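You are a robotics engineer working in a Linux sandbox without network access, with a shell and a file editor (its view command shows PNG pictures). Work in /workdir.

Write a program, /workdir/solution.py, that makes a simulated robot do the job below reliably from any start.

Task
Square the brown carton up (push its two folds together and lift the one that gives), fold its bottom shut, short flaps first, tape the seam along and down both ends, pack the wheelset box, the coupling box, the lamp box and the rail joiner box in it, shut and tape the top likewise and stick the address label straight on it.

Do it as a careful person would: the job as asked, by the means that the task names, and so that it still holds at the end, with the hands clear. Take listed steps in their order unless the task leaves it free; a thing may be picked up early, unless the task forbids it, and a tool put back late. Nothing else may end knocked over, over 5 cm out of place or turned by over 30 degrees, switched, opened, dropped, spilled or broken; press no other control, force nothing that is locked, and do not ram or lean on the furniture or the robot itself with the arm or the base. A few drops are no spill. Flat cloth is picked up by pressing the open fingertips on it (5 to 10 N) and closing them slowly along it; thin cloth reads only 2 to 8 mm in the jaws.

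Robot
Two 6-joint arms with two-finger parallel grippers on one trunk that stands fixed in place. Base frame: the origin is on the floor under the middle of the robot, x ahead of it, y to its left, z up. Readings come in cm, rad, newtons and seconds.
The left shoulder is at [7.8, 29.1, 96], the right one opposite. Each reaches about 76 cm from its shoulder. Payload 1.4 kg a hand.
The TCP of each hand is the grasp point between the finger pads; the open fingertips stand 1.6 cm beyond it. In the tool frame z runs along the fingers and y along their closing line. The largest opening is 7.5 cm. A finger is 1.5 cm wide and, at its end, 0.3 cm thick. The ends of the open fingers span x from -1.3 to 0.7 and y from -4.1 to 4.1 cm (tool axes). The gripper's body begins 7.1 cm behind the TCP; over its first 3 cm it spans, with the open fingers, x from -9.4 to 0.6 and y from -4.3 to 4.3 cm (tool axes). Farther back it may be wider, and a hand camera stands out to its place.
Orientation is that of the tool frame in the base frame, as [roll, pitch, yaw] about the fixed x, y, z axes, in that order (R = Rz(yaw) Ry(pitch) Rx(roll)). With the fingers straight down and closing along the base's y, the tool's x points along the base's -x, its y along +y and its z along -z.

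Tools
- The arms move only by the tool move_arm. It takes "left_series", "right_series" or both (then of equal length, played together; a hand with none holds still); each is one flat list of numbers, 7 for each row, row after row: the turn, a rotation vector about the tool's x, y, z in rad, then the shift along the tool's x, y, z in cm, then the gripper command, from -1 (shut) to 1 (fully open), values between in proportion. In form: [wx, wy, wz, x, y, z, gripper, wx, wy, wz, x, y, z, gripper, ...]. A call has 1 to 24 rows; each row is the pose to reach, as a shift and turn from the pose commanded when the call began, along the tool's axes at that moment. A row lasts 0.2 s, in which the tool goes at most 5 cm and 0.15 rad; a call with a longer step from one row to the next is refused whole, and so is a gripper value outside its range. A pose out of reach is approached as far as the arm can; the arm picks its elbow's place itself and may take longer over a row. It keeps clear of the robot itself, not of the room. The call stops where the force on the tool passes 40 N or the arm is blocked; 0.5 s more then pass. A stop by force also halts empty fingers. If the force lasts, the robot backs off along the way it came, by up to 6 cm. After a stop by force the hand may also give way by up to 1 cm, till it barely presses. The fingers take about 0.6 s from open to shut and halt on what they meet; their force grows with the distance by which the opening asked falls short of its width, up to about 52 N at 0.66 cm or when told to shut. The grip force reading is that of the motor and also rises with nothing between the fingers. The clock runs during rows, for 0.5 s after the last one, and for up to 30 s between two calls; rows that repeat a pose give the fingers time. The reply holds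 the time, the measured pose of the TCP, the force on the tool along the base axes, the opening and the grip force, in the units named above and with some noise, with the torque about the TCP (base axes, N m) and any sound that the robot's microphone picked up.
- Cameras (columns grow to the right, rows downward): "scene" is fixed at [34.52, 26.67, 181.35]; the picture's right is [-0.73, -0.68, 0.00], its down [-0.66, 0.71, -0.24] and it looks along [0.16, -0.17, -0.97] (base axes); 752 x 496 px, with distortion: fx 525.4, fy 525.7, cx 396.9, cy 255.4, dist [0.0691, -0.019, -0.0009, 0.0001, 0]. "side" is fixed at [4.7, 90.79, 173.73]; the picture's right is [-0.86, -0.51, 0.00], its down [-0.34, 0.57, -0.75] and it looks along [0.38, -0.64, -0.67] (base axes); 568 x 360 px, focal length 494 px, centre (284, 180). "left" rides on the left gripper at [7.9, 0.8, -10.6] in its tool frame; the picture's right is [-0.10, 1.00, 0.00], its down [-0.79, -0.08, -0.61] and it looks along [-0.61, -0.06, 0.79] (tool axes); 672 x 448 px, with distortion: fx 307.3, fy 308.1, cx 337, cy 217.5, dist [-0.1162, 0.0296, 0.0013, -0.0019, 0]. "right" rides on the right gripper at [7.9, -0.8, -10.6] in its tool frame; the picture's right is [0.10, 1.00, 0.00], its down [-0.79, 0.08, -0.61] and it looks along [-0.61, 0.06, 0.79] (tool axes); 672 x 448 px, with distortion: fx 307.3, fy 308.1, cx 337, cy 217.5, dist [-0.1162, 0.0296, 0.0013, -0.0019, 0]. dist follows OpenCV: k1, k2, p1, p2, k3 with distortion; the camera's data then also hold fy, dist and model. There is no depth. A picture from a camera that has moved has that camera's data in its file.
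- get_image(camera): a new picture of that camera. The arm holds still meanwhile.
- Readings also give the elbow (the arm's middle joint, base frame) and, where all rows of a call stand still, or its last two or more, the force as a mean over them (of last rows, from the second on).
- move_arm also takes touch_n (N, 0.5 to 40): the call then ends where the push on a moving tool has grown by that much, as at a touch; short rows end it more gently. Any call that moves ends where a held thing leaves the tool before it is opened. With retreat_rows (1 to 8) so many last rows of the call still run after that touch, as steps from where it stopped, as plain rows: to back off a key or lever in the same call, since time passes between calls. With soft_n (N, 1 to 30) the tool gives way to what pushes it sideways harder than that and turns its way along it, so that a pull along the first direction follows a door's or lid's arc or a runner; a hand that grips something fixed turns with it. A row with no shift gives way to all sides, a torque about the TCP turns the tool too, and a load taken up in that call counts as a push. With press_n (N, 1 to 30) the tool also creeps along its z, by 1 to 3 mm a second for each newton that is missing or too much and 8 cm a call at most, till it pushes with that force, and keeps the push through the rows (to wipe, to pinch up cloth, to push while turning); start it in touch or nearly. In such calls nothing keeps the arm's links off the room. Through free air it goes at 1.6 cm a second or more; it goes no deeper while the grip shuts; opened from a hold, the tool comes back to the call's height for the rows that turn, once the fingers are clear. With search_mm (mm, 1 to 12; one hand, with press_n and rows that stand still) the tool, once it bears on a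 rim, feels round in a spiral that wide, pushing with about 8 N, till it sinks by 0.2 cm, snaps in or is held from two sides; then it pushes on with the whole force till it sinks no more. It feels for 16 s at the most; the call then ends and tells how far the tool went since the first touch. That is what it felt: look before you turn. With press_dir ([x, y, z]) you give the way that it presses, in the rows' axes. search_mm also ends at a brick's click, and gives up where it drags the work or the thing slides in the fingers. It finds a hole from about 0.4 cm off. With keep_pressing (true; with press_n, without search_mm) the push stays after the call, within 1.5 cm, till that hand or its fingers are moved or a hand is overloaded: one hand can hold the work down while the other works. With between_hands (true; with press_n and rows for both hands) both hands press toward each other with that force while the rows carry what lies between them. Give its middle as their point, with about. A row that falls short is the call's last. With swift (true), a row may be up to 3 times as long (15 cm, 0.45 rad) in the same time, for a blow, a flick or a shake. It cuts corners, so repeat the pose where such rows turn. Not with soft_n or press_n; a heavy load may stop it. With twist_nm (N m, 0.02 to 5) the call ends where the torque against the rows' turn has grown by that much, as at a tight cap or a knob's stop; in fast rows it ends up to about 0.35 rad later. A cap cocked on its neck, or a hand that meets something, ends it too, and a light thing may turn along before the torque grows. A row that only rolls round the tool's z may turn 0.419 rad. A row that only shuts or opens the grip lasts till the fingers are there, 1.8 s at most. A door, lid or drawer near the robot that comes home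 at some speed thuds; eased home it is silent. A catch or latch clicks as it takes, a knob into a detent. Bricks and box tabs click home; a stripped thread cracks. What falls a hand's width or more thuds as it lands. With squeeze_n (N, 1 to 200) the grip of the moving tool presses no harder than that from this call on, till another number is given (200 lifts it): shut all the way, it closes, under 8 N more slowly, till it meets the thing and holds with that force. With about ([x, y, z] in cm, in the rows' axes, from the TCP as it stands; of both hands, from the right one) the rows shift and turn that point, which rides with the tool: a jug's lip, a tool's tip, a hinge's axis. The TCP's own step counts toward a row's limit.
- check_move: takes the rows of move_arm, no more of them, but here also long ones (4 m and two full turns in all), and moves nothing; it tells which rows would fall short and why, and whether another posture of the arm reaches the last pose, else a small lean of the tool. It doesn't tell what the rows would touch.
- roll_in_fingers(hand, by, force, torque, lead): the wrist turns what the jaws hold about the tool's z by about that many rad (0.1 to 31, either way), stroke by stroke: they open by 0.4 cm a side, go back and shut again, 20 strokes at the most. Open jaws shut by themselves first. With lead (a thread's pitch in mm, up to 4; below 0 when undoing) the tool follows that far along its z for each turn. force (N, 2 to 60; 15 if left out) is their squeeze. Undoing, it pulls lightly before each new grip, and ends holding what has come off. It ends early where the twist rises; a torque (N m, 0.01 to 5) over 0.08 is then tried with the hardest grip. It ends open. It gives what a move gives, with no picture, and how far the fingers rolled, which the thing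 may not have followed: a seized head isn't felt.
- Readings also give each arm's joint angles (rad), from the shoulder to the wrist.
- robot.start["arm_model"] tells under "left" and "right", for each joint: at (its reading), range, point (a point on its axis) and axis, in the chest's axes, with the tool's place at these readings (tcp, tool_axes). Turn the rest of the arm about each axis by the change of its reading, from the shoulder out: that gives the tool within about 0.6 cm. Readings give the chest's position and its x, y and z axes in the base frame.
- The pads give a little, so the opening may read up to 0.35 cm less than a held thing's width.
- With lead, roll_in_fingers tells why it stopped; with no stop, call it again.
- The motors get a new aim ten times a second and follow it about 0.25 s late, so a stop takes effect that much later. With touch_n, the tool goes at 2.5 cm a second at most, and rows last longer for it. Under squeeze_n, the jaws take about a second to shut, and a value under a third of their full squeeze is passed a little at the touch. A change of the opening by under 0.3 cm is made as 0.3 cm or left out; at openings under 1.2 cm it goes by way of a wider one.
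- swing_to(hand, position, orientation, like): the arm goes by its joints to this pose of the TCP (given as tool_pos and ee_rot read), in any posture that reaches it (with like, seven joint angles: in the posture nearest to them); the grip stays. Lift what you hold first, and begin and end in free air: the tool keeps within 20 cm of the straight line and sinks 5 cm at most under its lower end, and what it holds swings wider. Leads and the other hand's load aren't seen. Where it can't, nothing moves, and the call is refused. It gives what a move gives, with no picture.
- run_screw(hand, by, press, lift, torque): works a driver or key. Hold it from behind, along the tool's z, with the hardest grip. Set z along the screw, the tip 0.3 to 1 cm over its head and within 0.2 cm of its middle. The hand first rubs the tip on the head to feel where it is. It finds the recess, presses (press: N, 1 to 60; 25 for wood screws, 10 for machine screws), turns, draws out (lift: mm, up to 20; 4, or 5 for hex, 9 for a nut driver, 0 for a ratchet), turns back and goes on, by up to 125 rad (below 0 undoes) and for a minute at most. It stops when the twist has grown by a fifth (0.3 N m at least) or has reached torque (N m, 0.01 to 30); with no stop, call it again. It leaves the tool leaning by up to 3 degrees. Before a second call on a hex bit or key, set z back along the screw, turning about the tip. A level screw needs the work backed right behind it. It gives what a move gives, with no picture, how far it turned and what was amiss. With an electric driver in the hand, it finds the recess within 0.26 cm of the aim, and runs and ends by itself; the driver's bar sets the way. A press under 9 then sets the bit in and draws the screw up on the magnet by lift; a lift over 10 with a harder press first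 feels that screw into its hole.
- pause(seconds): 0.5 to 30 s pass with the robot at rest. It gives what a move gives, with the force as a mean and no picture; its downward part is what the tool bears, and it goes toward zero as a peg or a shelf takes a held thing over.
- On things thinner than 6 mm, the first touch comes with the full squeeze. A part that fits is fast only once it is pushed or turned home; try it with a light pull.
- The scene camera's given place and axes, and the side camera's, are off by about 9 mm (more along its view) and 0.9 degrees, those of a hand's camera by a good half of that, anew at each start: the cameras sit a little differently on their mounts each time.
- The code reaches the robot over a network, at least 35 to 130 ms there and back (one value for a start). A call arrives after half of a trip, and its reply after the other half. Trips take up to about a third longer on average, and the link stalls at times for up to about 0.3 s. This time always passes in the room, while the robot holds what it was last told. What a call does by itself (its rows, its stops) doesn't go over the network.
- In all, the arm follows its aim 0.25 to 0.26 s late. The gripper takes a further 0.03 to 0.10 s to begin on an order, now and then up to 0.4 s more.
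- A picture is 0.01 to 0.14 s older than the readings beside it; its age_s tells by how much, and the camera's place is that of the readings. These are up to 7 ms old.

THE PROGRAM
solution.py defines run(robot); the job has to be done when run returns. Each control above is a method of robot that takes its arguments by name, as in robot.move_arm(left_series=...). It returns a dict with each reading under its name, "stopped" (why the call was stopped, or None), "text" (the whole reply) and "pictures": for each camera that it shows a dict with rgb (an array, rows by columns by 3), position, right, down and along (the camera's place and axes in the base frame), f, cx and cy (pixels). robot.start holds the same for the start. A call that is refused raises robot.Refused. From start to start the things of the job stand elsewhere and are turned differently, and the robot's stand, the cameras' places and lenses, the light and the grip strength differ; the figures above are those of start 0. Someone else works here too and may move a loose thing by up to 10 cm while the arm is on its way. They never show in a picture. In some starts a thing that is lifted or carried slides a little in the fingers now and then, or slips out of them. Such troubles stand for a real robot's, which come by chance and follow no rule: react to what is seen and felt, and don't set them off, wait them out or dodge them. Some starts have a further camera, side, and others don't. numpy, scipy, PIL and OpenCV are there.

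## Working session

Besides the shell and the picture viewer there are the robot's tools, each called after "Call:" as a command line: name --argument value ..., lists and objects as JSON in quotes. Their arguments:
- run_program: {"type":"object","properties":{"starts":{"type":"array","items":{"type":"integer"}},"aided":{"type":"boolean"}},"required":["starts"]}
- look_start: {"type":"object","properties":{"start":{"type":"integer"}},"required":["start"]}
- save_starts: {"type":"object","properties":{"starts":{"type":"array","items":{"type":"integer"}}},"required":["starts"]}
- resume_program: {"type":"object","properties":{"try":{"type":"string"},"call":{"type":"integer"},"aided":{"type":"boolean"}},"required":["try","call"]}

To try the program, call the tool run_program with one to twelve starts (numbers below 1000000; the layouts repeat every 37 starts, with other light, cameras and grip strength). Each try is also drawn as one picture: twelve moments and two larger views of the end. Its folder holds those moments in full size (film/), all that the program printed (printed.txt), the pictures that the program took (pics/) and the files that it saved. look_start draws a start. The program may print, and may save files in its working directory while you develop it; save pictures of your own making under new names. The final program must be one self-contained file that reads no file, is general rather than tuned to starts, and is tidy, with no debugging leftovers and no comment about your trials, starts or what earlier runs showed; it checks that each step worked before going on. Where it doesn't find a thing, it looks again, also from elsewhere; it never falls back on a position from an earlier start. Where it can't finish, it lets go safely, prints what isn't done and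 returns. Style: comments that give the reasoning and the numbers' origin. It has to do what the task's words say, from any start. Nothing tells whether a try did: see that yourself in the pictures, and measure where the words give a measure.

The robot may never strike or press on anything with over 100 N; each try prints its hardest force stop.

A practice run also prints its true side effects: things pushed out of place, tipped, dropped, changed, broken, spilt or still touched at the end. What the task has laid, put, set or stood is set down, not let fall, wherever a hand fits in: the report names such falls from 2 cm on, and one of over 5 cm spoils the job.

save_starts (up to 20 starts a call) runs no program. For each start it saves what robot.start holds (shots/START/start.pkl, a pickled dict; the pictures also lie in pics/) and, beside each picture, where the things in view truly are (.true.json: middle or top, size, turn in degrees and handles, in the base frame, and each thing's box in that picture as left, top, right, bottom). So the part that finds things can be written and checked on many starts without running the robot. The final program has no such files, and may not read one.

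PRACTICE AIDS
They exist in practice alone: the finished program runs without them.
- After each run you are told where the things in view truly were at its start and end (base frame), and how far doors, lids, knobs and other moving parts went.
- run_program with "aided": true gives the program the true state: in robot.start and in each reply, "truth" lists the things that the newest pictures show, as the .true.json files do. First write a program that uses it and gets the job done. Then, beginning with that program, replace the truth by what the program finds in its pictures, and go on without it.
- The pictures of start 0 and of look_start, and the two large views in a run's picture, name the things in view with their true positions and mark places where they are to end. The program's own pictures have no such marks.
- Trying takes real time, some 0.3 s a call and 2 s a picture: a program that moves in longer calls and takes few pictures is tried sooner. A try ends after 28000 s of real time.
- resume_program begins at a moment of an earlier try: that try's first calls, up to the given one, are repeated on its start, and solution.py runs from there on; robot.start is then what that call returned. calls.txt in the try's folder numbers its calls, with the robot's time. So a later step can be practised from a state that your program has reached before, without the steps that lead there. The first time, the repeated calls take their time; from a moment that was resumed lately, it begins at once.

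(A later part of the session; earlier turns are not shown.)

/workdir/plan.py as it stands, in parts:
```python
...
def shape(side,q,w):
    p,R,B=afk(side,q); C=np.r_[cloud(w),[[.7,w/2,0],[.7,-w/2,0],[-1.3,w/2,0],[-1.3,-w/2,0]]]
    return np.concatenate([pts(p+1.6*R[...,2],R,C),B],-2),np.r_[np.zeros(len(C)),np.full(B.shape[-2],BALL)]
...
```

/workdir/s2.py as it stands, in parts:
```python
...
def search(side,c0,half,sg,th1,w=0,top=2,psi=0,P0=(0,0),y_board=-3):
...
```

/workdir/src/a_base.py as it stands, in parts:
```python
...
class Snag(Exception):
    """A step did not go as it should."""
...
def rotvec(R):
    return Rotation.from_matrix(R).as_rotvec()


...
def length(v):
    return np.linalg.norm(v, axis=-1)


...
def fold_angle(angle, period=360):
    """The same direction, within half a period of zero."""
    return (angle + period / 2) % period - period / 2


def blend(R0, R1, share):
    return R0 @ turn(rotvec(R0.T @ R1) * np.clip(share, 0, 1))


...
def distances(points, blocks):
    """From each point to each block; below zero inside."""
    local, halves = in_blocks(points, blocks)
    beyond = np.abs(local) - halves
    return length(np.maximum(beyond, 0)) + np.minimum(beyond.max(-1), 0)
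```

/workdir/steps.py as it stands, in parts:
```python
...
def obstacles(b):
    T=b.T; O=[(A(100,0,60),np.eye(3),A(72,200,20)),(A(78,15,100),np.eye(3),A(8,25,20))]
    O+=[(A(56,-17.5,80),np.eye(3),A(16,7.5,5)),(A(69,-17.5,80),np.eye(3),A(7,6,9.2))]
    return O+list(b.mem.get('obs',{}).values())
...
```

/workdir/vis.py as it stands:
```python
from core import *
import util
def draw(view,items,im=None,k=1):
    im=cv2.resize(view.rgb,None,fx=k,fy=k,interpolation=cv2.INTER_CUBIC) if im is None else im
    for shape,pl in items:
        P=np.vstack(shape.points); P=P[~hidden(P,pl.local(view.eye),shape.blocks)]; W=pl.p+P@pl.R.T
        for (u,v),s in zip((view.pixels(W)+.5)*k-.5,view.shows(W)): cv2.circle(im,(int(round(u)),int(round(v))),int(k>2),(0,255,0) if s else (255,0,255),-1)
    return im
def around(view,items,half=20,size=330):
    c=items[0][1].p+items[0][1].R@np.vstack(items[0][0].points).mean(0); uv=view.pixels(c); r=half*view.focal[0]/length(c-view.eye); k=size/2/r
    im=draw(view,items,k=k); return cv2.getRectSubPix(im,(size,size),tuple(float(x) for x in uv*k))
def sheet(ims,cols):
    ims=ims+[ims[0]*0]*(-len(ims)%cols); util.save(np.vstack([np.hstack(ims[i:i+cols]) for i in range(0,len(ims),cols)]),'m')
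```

View /workdir/v/m.png

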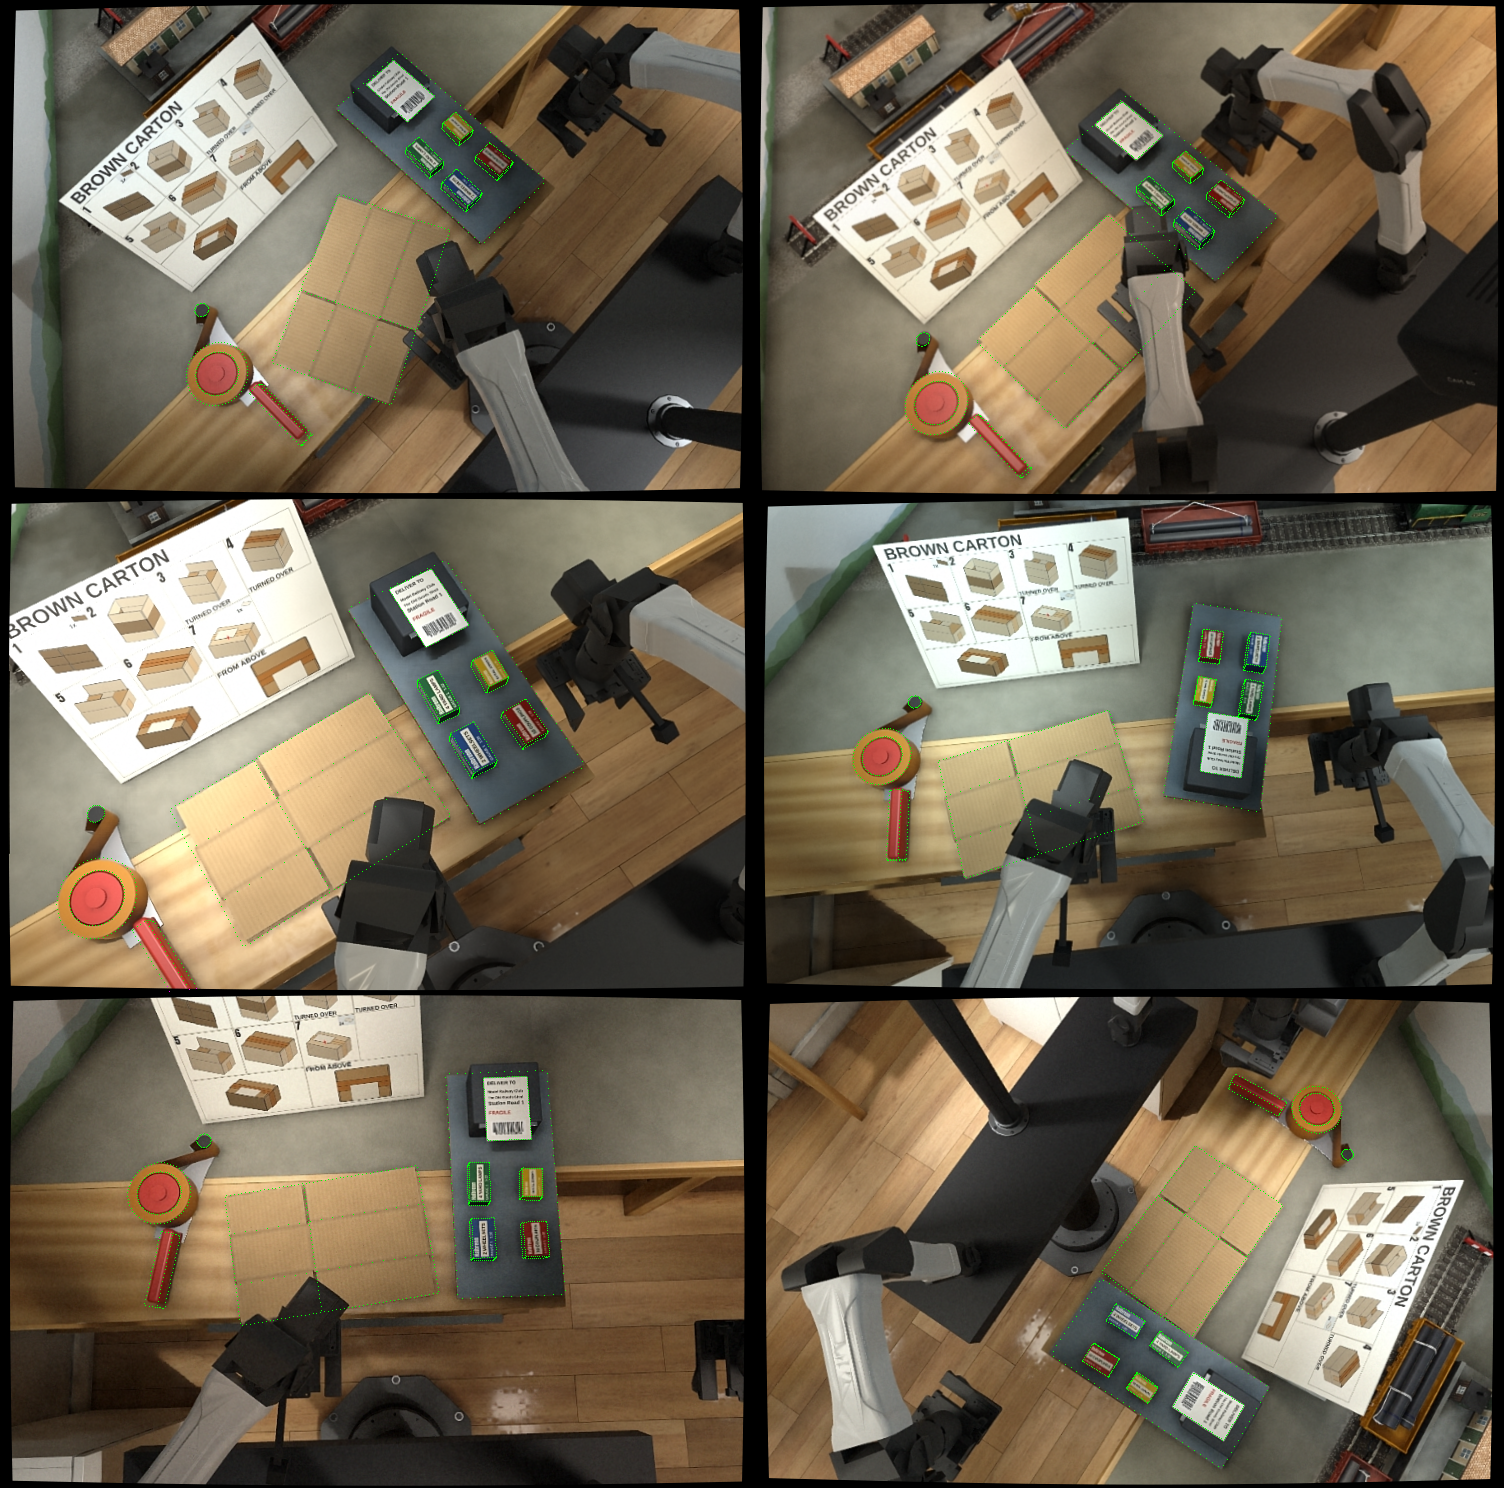

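```bash
cd /workdir; python3 t_static.py 6 37 | sed 's/  */ /g; s/\[ /[/g' | cut -c1-215
```

```text
6 1s spa[0.9 2.2]+0 0.87 add[1.1 2.1]+0 1.08 whe[0.5 2.2]+0 0.60 cou[0.6 2.1]-2 0.85 lam[0.8 2.2]-1 0.65 rai[0.9 2.2]-1 0.89 gun 0.51 bro[0.8 2.7]-0 0.33
7 2s spa ? 1.00 add[-1.5 0.8]+0 1.13 whe[-1.5 0.8]+0 0.73 cou[-1.5 0.8]-1 0.90 lam[-1.5 0.8]+0 0.75 rai[-1.5 0.9]-0 0.95 gun 0.68 bro[-1.4 1.2]-0 0.33
8 2s spa ? 1.01 add[-0.4 0.8]-0 1.12 whe[-0.6 1. ]-0 0.75 cou[-0.9 0.9]-0 0.85 lam[-0.5 1. ]-1 0.76 rai[-0.6 0.9]-3 0.96 gun 0.98 bro[-0.1 1.3]-1 0.28
9 2s spa[-1.3 -0.9]-0 1.05 add[-1.3 -0.9]-0 1.06 whe[-1.2 -0.8]-0 0.73 cou[-1.4 -0.9]-4 0.85 lam[-1.1 -1. ]-1 0.65 rai[-1.3 -0.9]-1 0.92 gun 0.92 bro ? 0.30
10 2s spa[-0.9 0.2]-0 0.78 add[-0.8 0.2]+0 1.12 whe[-0.8 0.3]-1 0.75 cou[-1. 0.3]+1 0.85 lam[-0.7 0.2]-0 0.69 rai[-0.8 0.3]-2 0.82 gun 0.92 bro[-0.8 0.3]+1 0.28
11 2s spa ? 0.62 add[0.6 -0.1]-0 1.07 whe[0.3 -0.1]+1 0.59 cou[0.3 -0.1]-1 0.84 lam[0.5 -0.1]-0 0.64 rai[0.4 -0.2]-1 0.85 gun 0.54 bro[0.5 -0.2]+0 0.33
12 2s spa ? 0.98 add[0.9 0.4]-0 1.13 whe[0.9 0.4]-2 0.75 cou[0.7 0.5]-2 0.85 lam[0.9 0.5]-2 0.74 rai[0.8 0.4]-0 0.89 gun 0.98 bro[0.7 0.9]+1 0.28
13 1s spa[-0.6 1.7]+0 0.63 add[-0.8 1.7]+0 1.14 whe[-0.6 1.4]+2 0.62 cou[-0.4 1.8]-1 0.87 lam[-0.5 1.4]+2 0.60 rai[-0.7 1.8]-1 0.85 gun 0.90 bro[-0.5 1.5]+0 0.29
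14 2s spa[0.4 1.4]+0 0.97 add[0.7 1.4]+0 1.08 whe[0.4 1.3]+0 0.56 cou[0.2 1.2]-0 0.74 lam[0.5 1.4]+1 0.66 rai[0.4 1.2]+1 0.92 gun 0.68 bro ? 0.33
15 2s spa[1.2 -0. ]-1 0.69 add[1.3 -0.3]-1 1.13 whe[1.1 0.1]+2 0.49 cou[1.1 0.3]-2 0.79 lam[1.2 -0. ]-0 0.61 rai[1.2 -0.1]-1 0.87 gun 0.52 bro ? 0.39
16 4s spa[-0.5 1.6]+0 0.80 add[-0.9 1.6]+0 1.14 whe[-0.3 1.3]-1 0.79 cou[-0.4 1.6]+1 0.91 lam[-0.5 1.4]-1 0.75 rai[-0.5 1.7]-1 0.89 gun 0.87 bro[-0.6 0.5]-1 0.26
17 4s spa ? 0.60 add[-0.6 0.7]+1 1.14 whe[-0.4 0.3]+2 0.69 cou[-0.2 0.6]-1 0.84 lam[-0.4 0.5]-1 0.68 rai[-0.4 0.6]-0 0.84 gun 0.87 bro[-0.8 0.4]+1 0.29
18 3s spa[-0.3 -1.5]+0 0.94 add[-0.1 -1.3]+0 1.13 whe[-0.1 -1.5]-0 0.74 cou[-0.1 -1.5]+1 0.86 lam[-0. -1.4]+0 0.71 rai[-0. -1.5]-1 0.86 gun 0.89 bro ? 0.26
19 2s spa[0.4 -0.6]-0 0.72 add[0.4 -0.6]-0 1.12 whe[0.5 -0.7]-2 0.66 cou[0.4 -0.6]-3 0.83 lam[0.4 -0.6]-2 0.67 rai[0.5 -0.6]-1 0.84 gun 0.94 bro[0.3 -0.8]+1 0.31
20 2s spa ? 0.67 add[0.9 -1.4]+0 1.12 whe[0.8 -1.4]-1 0.73 cou[0.8 -1.3]-1 0.93 lam[0.9 -1.5]-1 0.72 rai[1. -1.4]+0 0.87 gun 0.93 bro[1.1 -1.9]-1 0.31
21 2s spa[0.3 0.5]+0 0.98 add[0.3 0.6]+0 1.13 whe[0.4 0.6]+1 0.60 cou[0.3 0.5]-1 0.85 lam[0.4 0.6]+1 0.68 rai[0.4 0.6]+1 0.90 gun 0.73 bro[0.5 0.2]+0 0.32
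22 2s spa ? 0.62 add[2.7 1.4]+0 1.12 whe[2.7 1.5]+1 0.60 cou[2.7 1.5]-0 0.86 lam[2.7 1.5]+1 0.54 rai[2.6 1.4]-3 0.84 gun 0.94 bro[2.6 1.4]-0 0.36
23 4s spa[-0.2 -0.7]-0 0.80 add[-0.4 -0.6]-0 1.16 whe[0. -0.7]-2 0.71 cou[-0.2 -0.5]-0 0.88 lam[-0.2 -0.7]-1 0.71 rai[-0.3 -0.6]-0 0.84 gun 0.92 bro ? 0.27
24 3s spa ? 0.54 add[0.8 -1.1]+1 1.03 whe[0.4 -1.3]+1 0.59 cou[0.6 -1.3]-1 0.91 lam[0.6 -1.2]+0 0.64 rai[0.7 -1.3]-1 0.83 gun 0.55 bro ? 0.34
25 2s spa ? 0.97 add[0.8 -0.7]+0 1.11 whe[0.6 -0.8]+0 0.73 cou[0.7 -0.8]-1 0.89 lam[0.7 -0.6]+1 0.70 rai[0.8 -0.7]+0 0.91 gun 0.93 bro[0.4 -0.4]+1 0.35
26 3s spa[-0. -2.3]-0 0.89 add[-0.2 -2.1]-0 1.14 whe[-0.2 -2. ]+0 0.82 cou[-0.2 -2. ]-2 0.51 lam[-0.2 -2. ]-2 0.79 rai[-0.4 -2.1]+2 0.94 gun 0.83 bro ? 0.33
27 4s spa[-1. 0.5]-1 0.83 add[-0.9 0.5]-1 1.16 whe[-0.6 0.5]-1 0.75 cou[-0.9 0.6]+1 0.87 lam[-0.8 0.4]-0 0.74 rai[-0.8 0.5]-1 0.93 gun 0.92 bro[-0.6 0.1]+0 0.31
28 2s spa[1.8 -0.1]+0 1.01 add[1.7 -0.1]+0 1.12 whe[1.6 -0.2]+0 0.70 cou[1.6 -0.1]-2 0.88 lam[1.7 -0.1]+0 0.71 rai[1.7 -0.1]-0 0.93 gun 0.52 bro[1.8 0.2]+0 0.31
29 3s spa ? 0.74 add[2.6 1. ]+0 1.09 whe[2.3 1. ]-1 0.73 cou[2.3 1. ]-1 0.84 lam[2.4 1. ]-0 0.71 rai[2.5 1. ]-1 0.89 gun 0.32 bro[2. 1.]+0 0.37
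30 3s spa ? 1.05 add[0.3 -0.2]+0 1.12 whe[0.1 -0.3]-1 0.62 cou[0.1 -0.3]+1 0.88 lam[0.1 -0.1]+0 0.57 rai[0.2 -0.1]-0 0.90 gun 0.97 bro[0.2 -0.4]+1 0.36
31 5s spa[0.3 -0.6]-0 0.81 add[0.5 -0.6]-0 1.11 whe[0.4 -0.6]-1 0.72 cou[0.1 -0.5]+0 0.85 lam[0.5 -0.6]-1 0.71 rai[0.4 -0.6]+1 0.88 gun 0.94 bro[0.3 -0.1]+1 0.30
32 2s spa ? 0.70 add[0.1 1.2]-0 1.14 whe[0.2 1.4]-1 0.72 cou[-0. 1.6]-2 0.88 lam[0.2 1.4]-1 0.70 rai[0.1 1.5]-3 0.84 gun 0.70 bro[0.5 1.8]-0 0.36
33 3s spa[-0.4 -1.3]+1 0.79 add[-0.2 -1.1]+1 1.07 whe[-0.8 -1.4]+1 0.70 cou[-0.7 -1.5]+0 0.83 lam[-0.5 -1.2]+2 0.63 rai[-0.5 -1.4]+3 0.84 gun 0.96 bro[-1.2 -0.9]+1 0.32
34 2s spa ? 0.71 add[0.2 0. ]+0 1.13 whe[0.4 -0. ]+1 0.57 cou[0.4 0.1]+1 0.84 lam[0.5 -0.1]+1 0.64 rai[0.4 0. ]+0 0.87 gun 0.52 bro[0.4 -0.1]+1 0.33
35 2s spa ? 0.84 add[-0.3 0.8]-1 1.10 whe[-0.2 1.1]-4 0.57 cou[-0.2 1.1]-1 0.86 lam[-0.1 1. ]-1 0.52 rai[-0.3 0.9]-3 0.83 gun 0.92 bro[0.3 0.8]-0 0.33
36 2s spa[0.3 -0.3]+0 0.69 add[0.4 -0.2]+1 1.13 whe[0.2 -0.4]+2 0.57 cou[0.2 -0.5]+1 0.88 lam[0.2 -0.3]+1 0.66 rai[0.3 -0.4]+0 0.85 gun 0.35 bro ? 0.36
```

```bash
cd /workdir/src && cat > b_arm.py <<'E'


# ---------------------------------------------------------------------------------------
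# The arm: joints, give, bulk and routes. A hand's pose is that of its fingertips.
# ---------------------------------------------------------------------------------------

TIP = 1.6   # from the TCP to the fingertips

# From robot.start["arm_model"]: a turret, three joints in its plane, a sideways joint, a roll.
TURRET = vec(6, 30, 96)
SHOULDER_OFFSET, UPPER_ARM, ELBOW_OFFSET, FOREARM, WRIST_LINK = 2.0, 26.4, 6.0, 24.5, 7.4
WRIST_TO_TIP = vec(4.4, 0, 16.63 + TIP)
LOWEST = vec(-2.583, -1.536, 0.035, -1.536, 0.035, -2.059)
HIGHEST = vec(3.019, 2.059, 3.054, 1.536, 3.107, 2.059)
# N cm per rad, from how far each joint reads off its command under a known push.
STIFFNESS = vec(25000, 25000, 25000, 1150, 1150, 1100)
# About how many cm the hand moves for a rad of each joint.
LEVERS = vec(45, 45, 35, 24, 18, 10)
LINK_RADIUS = 4.2


def forward(side, joints):
    """Fingertips, tool axes and points along the forearm and wrist; side is +1 for left."""
    q = np.moveaxis(np.asarray(joints, float), -1, 0)[..., None]
    out = X * np.cos(q[0]) - Y * np.sin(q[0])
    sideways = X * np.sin(q[0]) + Y * np.cos(q[0])

    def link(from_upright):
        return out * np.sin(from_upright) + Z * np.cos(from_upright)

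    forearm, last = q[1] + q[2], q[1] + q[2] + q[3]
    elbow = (TURRET * (1, side, 1) + SHOULDER_OFFSET * out + UPPER_ARM * link(q[1])
             + ELBOW_OFFSET * link(forearm - np.pi / 2))
    bend = elbow + FOREARM * link(forearm)
    wrist = bend + WRIST_LINK * link(last)
    z = link(last) * np.sin(q[4]) - sideways * np.cos(q[4])
    unrolled = link(last + np.pi / 2)
    x = unrolled * np.cos(q[5]) - np.cross(z, unrolled) * np.sin(q[5])
    R = np.stack([x, np.cross(z, x), z], -1)
    # The last two points stand for the motor that sticks out on the back of the wrist.
    links = [elbow + (bend - elbow) * share for share in (0, 0.25, 0.5, 0.75, 1)]
    links += [wrist, wrist - 5.5 * unrolled, (bend + wrist) / 2 - 5 * unrolled]
    return wrist + R @ WRIST_TO_TIP, R, np.stack(links, -2)


def inverse(side, tip, R):
    """Joint angles for a pose, and how many rad of room are left (below zero: out of reach)."""
    x, z = R[..., 0], R[..., 2]
    wrist = tip - R @ WRIST_TO_TIP - TURRET * (1, side, 1)
    azimuth = np.arctan2(wrist[..., 1], wrist[..., 0])
    c, s = np.cos(azimuth), np.sin(azimuth)
    last = np.arctan2(z[..., 0] * c + z[..., 1] * s, z[..., 2])
    sideways = np.arccos(np.clip(z[..., 0] * s - z[..., 1] * c, -1, 1))
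    out = np.hypot(wrist[..., 0], wrist[..., 1]) - SHOULDER_OFFSET - WRIST_LINK * np.sin(last)
    up = wrist[..., 2] - WRIST_LINK * np.cos(last)
    span, lower = np.hypot(out, up), np.hypot(ELBOW_OFFSET, FOREARM)
    bend = np.arccos(np.clip((span**2 - UPPER_ARM**2 - lower**2) / (2 * UPPER_ARM * lower), -1, 1))
    shoulder = np.arctan2(out, up) - np.arctan2(lower * np.sin(bend), UPPER_ARM + lower * np.cos(bend))
    elbow = bend + np.arctan2(ELBOW_OFFSET, FOREARM)
    unrolled = np.stack([np.cos(last) * c, np.cos(last) * s, -np.sin(last)], -1)
    roll = np.arctan2((np.cross(x, unrolled) * z).sum(-1), (x * unrolled).sum(-1))
    pitch = fold_angle(last - shoulder - elbow, 2 * np.pi)
    joints = np.stack([-azimuth, shoulder, elbow, pitch, sideways, roll], -1)
    room = np.minimum(joints - LOWEST, HIGHEST - joints).min(-1)
    # The arm is stretched at 51.6 cm; the last centimetre is of no use.
    return joints, np.minimum(room, (50.5 - span) * 0.08)


def brace(side, tip, R, loads):
    """The pose to command so that the soft joints, bent by the loads, leave the hand at the
    given one. A load is a point in the tool's axes and the force that acts on it."""
    joints, room = inverse(side, tip, R)
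    if room < -0.08 or not any(force.any() for _, force in loads):
        return tip, R
    tips, axes, _ = forward(side, np.vstack([joints, joints + 1e-4 * np.eye(6)]))
    work = sum((tips + axes @ point) @ force for point, force in loads)
    return forward(side, joints - (work[1:] - work[0]) / 1e-4 / STIFFNESS)[:2]


def hand_points(gap):
    """Points on the outside of a hand that is open by gap, in its axes."""
    points = []
    for back in (0, 2.5, 4.5, 6.5, 8.6):
        # A finger is a plate: one edge straight, one slanted, thicker toward its root.
        thick, slanted = 0.3 + 0.22 * back, -1.3 - 0.94 * back
        for x, y in ((0.7, thick), ((0.7 + slanted) / 2, thick), (slanted, 0.3 * thick)):
            points += [(x, gap / 2 + y, -back), (x, -gap / 2 - y, -back)]
    points += [(x, y, z) for x in (0.6, -4.4, -9.4) for y in (-4.3, 0, 4.3) for z in (-8.7, -11.7)]
    points += [(x, y, z) for x in (7, 10.5) for y in (-2.3, 2.3) for z in (-11.3, -15)]   # camera
    points += [(3, 0, -13), (5, 0, -13)]                                                  # its stalk
    points += [(-4.4 + 3.3 * cos(a), 3.3 * sin(a), z) for a in range(0, 360, 60)          # motor
               for z in (-15, -19, -22)]
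    return np.array(points)


def bulk(side, joints, gap, cargo=()):
    """The arm as balls: their middles and radii. Cargo is rows of x, y, z, radius."""
    tip, R, links = forward(side, joints)
    balls = np.vstack([np.pad(hand_points(gap), ((0, 0), (0, 1))), np.reshape(cargo, (-1, 4))])
    middles = tip[..., None, :] + np.einsum("...ij,kj->...ki", R, balls[:, :3])
    return (np.concatenate([middles, links], -2),
            np.append(balls[:, 3], [LINK_RADIUS] * links.shape[-2]))


def find_route(start, goal, shape, blocks, other):
    """Joint postures from start to goal that keep shape(joints) clear of the blocks and of
    the other arm's balls, or None. Two trees of free moves grow till they meet."""
    def clearances(joints):
        middles, radii = shape(joints)
        to_blocks = (distances(middles, blocks) - radii[:, None]).min(1)
        to_arm = (length(middles[:, :, None] - other[0]) - radii[:, None] - other[1]).min((1, 2))
        return np.column_stack([to_blocks, to_arm - 1.5]), middles

    end_gaps, end_middles = clearances(np.array([start, goal]))

    def walk(a, b):
        """The free part of the move from a to b, and whether that is all of it."""
        count = int(np.abs((b - a) * LEVERS).sum() / 2) + 1
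        joints = a + (b - a) * np.arange(1, count + 1)[:, None] / count
        gaps, middles = clearances(joints)
        # 2.5 cm cover the arm's cut corners. Near an end that is closer to something, the
        # need starts from what that end has and grows with the distance from it.
        away = length(middles[:, None] - end_middles).max(-1)
        free = (gaps >= np.minimum(2.5, (end_gaps - 0.25 + 0.2 * away[..., None]).min(1))).all(1)
        return joints[:count if free.all() else free.argmin()], free.all()

    def grow(tree, target):
        branch = min(tree, key=lambda b: np.abs((b[-1] - target) * LEVERS).sum())
        joints, arrived = walk(branch[-1], target)
        if len(joints):
            branch = branch + [joints[-1]]
            tree.append(branch)
        return branch, arrived

    if walk(start, goal)[1]:
        return [start, goal]
    chance = np.random.default_rng(0)
    # Stay in front of the trunk, with the elbow up.
    low = np.maximum(LOWEST + 0.06, (-1.3, -0.8, 0, -2, 0, -3))
    high = np.minimum(HIGHEST - 0.06, (1.3, 1.5, 2.6, 2, 4, 3))
    trees = [[start]], [[goal]]
    for attempt in range(1200):
        mine, theirs = trees[attempt % 2], trees[1 - attempt % 2]
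        stride = chance.normal(size=6) * chance.choice([3, 8]) / LEVERS
        near, _ = grow(mine, np.clip(mine[chance.integers(len(mine))][-1] + stride, low, high))
        far, met = grow(theirs, near[-1])
        if met:
            break
    else:
        return None
    route = (near + far[-2::-1])[::-1 if attempt % 2 else 1]
    for _ in range(40):   # cut the detours
        i, j = sorted(chance.integers(len(route) - 1, size=2))
        a, b = (route[k] + (route[k + 1] - route[k]) * chance.random() for k in (i, j))
        if i < j and walk(a, b)[1]:
            route = route[:i + 1] + [a, b] + route[j + 1:]
    return route
E
cat > c_rig.py <<'E'


# ---------------------------------------------------------------------------------------
# Moving the hands
# ---------------------------------------------------------------------------------------

WIDE = 7.5          # the largest opening
NOTHING = vec(0, 0, 0)

# A waypoint: where the hand's working point is to be, the tool's axes, the force that the
# point is to exert there, and the opening (None leaves it as it is).
Goal = namedtuple("Goal", "p R push gap", defaults=(NOTHING, None))


class Hand:
    def __init__(self, name, side):
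        self.name, self.side = name, side
        self.gap = WIDE           # the opening last asked for
        self.point = NOTHING      # the working point, in the tool's axes from the fingertips
        self.cargo = ()           # what it holds, as balls
        self.weight = NOTHING, NOTHING

    def read(self, reply):
        self.R = Rotation.from_euler("xyz", reply[self.name + "_ee_rot"]).as_matrix()
        self.tip = vec(*reply[self.name + "_tool_pos"]) + TIP * self.R[:, 2]
        self.width = reply[self.name + "_gripper_width"]

    @property
    def p(self):
        """Where the working point is, by the readings."""
        return self.tip + self.R @ self.point

    @property
    def joints(self):
        return inverse(self.side, self.tip, self.R)[0]

    def restart(self):
        """The robot takes the measured pose as its new command after a stop."""
        self.command = self.tip, self.R
        self.goal = Goal(self.p, self.R)

    def work_with(self, point):
        self.goal = self.goal._replace(p=self.goal.p + self.goal.R @ (point - self.point))
        self.point = point

    def command_for(self, goal):
        return brace(self.side, goal.p - goal.R @ self.point, goal.R,
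                     [self.weight, (self.point, -goal.push)])

    def bulk(self, joints, gap=None):
        return bulk(self.side, joints, self.gap if gap is None else gap, self.cargo)

    def covers(self):
        """Blocks that stand for this arm where it may hide something from a camera."""
        links = forward(self.side, self.joints)[2]
        upper = np.linspace(TURRET * (1, self.side, 1), links[0], 5)
        parts = [((-4.4, 0, -11), (5.5, 5.5, 3)), ((-4.4, 0, -18), (3.6, 3.6, 4)),
                 ((5.5, 0, -13.2), (5.2, 2, 2))]
        for y in (-self.width / 2 - 0.5, self.width / 2 + 0.5):
            parts += [((-1.5, y, -1.5), (2.5, 0.7, 1.7)), ((-3.5, y, -5.5), (4.5, 1.5, 2.5))]
        return ([Block(self.tip + self.R @ middle, self.R, vec(*half)) for middle, half in parts]
                + [Block(p, LEVEL, vec(3.8, 3.8, 3.8)) for p in (*links, *upper)])


class Rig:
    """The two arms, and what they have to keep clear of."""

    def __init__(self, robot):
        self.robot = robot
        self.left, self.right = self.hands = Hand("left", 1), Hand("right", -1)
        self.obstacles = {}
        self.heard = Counter()
        self.read(robot.start)
        for hand in self.hands:
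            hand.restart()

    def read(self, reply):
        for hand in self.hands:
            hand.read(reply)
        for sounds in re.findall(r"heard: (.*)", reply["text"]):
            self.heard.update(re.findall(r"\w+", sounds))

    def other(self, hand):
        return self.right if hand is self.left else self.left

    def blocks(self, without=()):
        return [b for name, group in self.obstacles.items() if name not in without for b in group]

    def pause(self, seconds):
        self.read(self.robot.pause(seconds=seconds))

    def send(self, goals, **options):
        """Plays one row for each goal. Tells whether a touch ended it; any other stop snags."""
        rows = {hand: [] for hand in goals}
        last = {hand: hand.command for hand in goals}
        for step in zip(*goals.values()):
            ahead = {hand: hand.command_for(goal) for hand, goal in zip(goals, step)}
            # Bracing can lengthen a row beyond the 5 cm and 0.15 rad allowed.
            parts = max(int(max(length(ahead[h][0] - last[h][0]) / 4.6,
                                length(rotvec(last[h][1].T @ ahead[h][1])) / 0.145)) + 1 for h in goals)
            for hand, goal in zip(goals, step):
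                (p0, R0), (p1, R1) = last[hand], ahead[hand]
                rows[hand] += [(p0 + (p1 - p0) * share, blend(R0, R1, share), goal)
                               for share in np.arange(1, parts + 1) / parts]
            last = ahead
        for first in range(0, len(next(iter(rows.values()))), 24):
            series = {}
            for hand in goals:
                p0, R0 = hand.command
                series[hand.name + "_series"] = [
                    float(number) for p, R, goal in rows[hand][first:first + 24]
                    for number in (*rotvec(R0.T @ R), *((p - TIP * R[:, 2] - p0) @ R0 + TIP * Z),
                                   np.clip(2 * goal.gap / WIDE - 1, -1, 1))]
            reply = self.robot.move_arm(**series, **options)
            self.read(reply)
            for hand in goals:
                p, R, hand.goal = rows[hand][first:first + 24][-1]
                hand.command, hand.gap = (p, R), hand.goal.gap
            if reply["stopped"]:
                for hand in self.hands:
                    hand.restart()
                if "touch_n" in options:
                    return True
                raise Snag("a move was stopped: " + reply["stopped"][:60])
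            short = [hand for hand in goals if re.search(
                rf"^{hand.name}.*(out of reach|would meet)", reply["text"], re.MULTILINE)]
            for hand in short:
                hand.restart()
            if short:
                raise Snag(f"the {short[0].name} hand fell short of its pose")
        return False

    def move(self, paths, step=1.5, **options):
        """Takes the hands together through their goals, along straight lines of step cm a row."""
        goals = {hand: [hand.goal._replace(gap=hand.gap)] for hand in paths}
        for targets in zip(*paths.values()):
            starts = [goals[hand][-1] for hand in paths]
            # The force changes by 3 N a row at the most, so that it doesn't come as a blow.
            count = max(int(max(length(b.p - a.p) / step, length(b.push - a.push) / 3,
                                length(rotvec(a.R.T @ b.R)) / min(0.08 * step, 0.13))) + 1
                        for a, b in zip(starts, targets))
            for hand, a, b in zip(paths, starts, targets):
                gap = a.gap if b.gap is None else b.gap
                goals[hand] += [Goal(a.p + (b.p - a.p) * share, blend(a.R, b.R, share),
                                     a.push + (b.push - a.push) * share, a.gap + (gap - a.gap) * share)
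                                for share in np.arange(1, count + 1) / count]
        return self.send({hand: rows[1:] for hand, rows in goals.items()}, **options)

    def go(self, hand, *goals, **options):
        return self.move({hand: goals}, **options)

    def shift(self, hand, *offsets, **options):
        """Moves the hand by these offsets from its last goal, and lets its push go."""
        p, R = hand.goal[:2]
        return self.go(hand, *[Goal(p + offset, R) for offset in offsets], **options)

    def grip(self, hand, gap, **options):
        self.send({hand: [hand.goal._replace(gap=gap)] * 3}, **options)

    def settle(self, hand, goal, within=0.1):
        """Goes to a goal in free air and takes out what the joints' friction leaves over."""
        self.go(hand, goal, step=1)
        for _ in range(2):
            if length(goal.p - hand.p) > within:
                self.go(hand, goal._replace(p=hand.goal.p + 0.8 * (goal.p - hand.p)))

    def travel(self, goals):
        """Takes the hands to their goals, one after the other, clear of everything known."""
        for order in (list(goals), list(goals)[::-1]):
            routes = self.routes({hand: goals[hand] for hand in order})
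            if routes:
                for hand, rows in routes.items():
                    self.send({hand: rows})
                return
        raise Snag("there is no free way for the " + " and ".join(h.name for h in goals) + " hand")

    def routes(self, goals):
        postures = {hand: hand.joints for hand in self.hands}
        routes = {}
        for hand, goal in goals.items():
            gap = hand.gap if goal.gap is None else goal.gap
            end, room = inverse(hand.side, goal.p - goal.R @ hand.point, goal.R)
            if room < -0.04:
                raise Snag(f"the {hand.name} hand can't reach {goal.p.round()}")
            other = self.other(hand)
            route = find_route(postures[hand], end, partial(hand.bulk, gap=max(gap, hand.width)),
                               self.blocks(), other.bulk(postures[other]))
            if route is None:
                return None
            postures[hand] = end
            # Rows as long as a row may be, evenly spaced along the route.
            joints = np.vstack([np.linspace(a, b, 40) for a, b in zip(route, route[1:])])
            tips, axes, _ = forward(hand.side, joints)
            turns = length(rotvec(np.swapaxes(axes[:-1], 1, 2) @ axes[1:]))
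            way = np.cumsum([0, *np.maximum(length(np.diff(tips, axis=0)) / 4, turns / 0.13) + 1e-9])
            marks = np.linspace(0, way[-1], int(way[-1]) + 2)[1:]
            tips, axes, _ = forward(hand.side, np.column_stack([np.interp(marks, way, q) for q in joints.T]))
            routes[hand] = [Goal(tip + R @ hand.point, R, NOTHING, gap) for tip, R in zip(tips, axes)]
        return routes

    def ease(self, hand, goals, without=()):
        """1 if the arm has 8 degrees of room in its joints and 1.5 cm of air at all these
        goals; less as it gets tight, below 0 where it doesn't work."""
        axes = np.array([goal.R for goal in goals])
        joints, room = inverse(hand.side, np.array([g.p for g in goals]) - axes @ hand.point, axes)
        middles, radii = hand.bulk(joints, goals[0].gap)
        air = (distances(middles, self.blocks(("bench", *without))) - radii[:, None]).min()
        return min(np.degrees(room.min()) / 8, air / 1.5, 1)

    def choose(self, hand, styles, goals_of, without=()):
        """The first style of doing something that is easy for the arm, or else the easiest."""
        best = None, -np.inf
        for style in styles:
            ease = self.ease(hand, goals_of(style), without)
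            if ease == 1:
                return style
            best = max(best, (style, ease), key=lambda pair: pair[1])
        return best[0]
E
```

```text
(no output)
```

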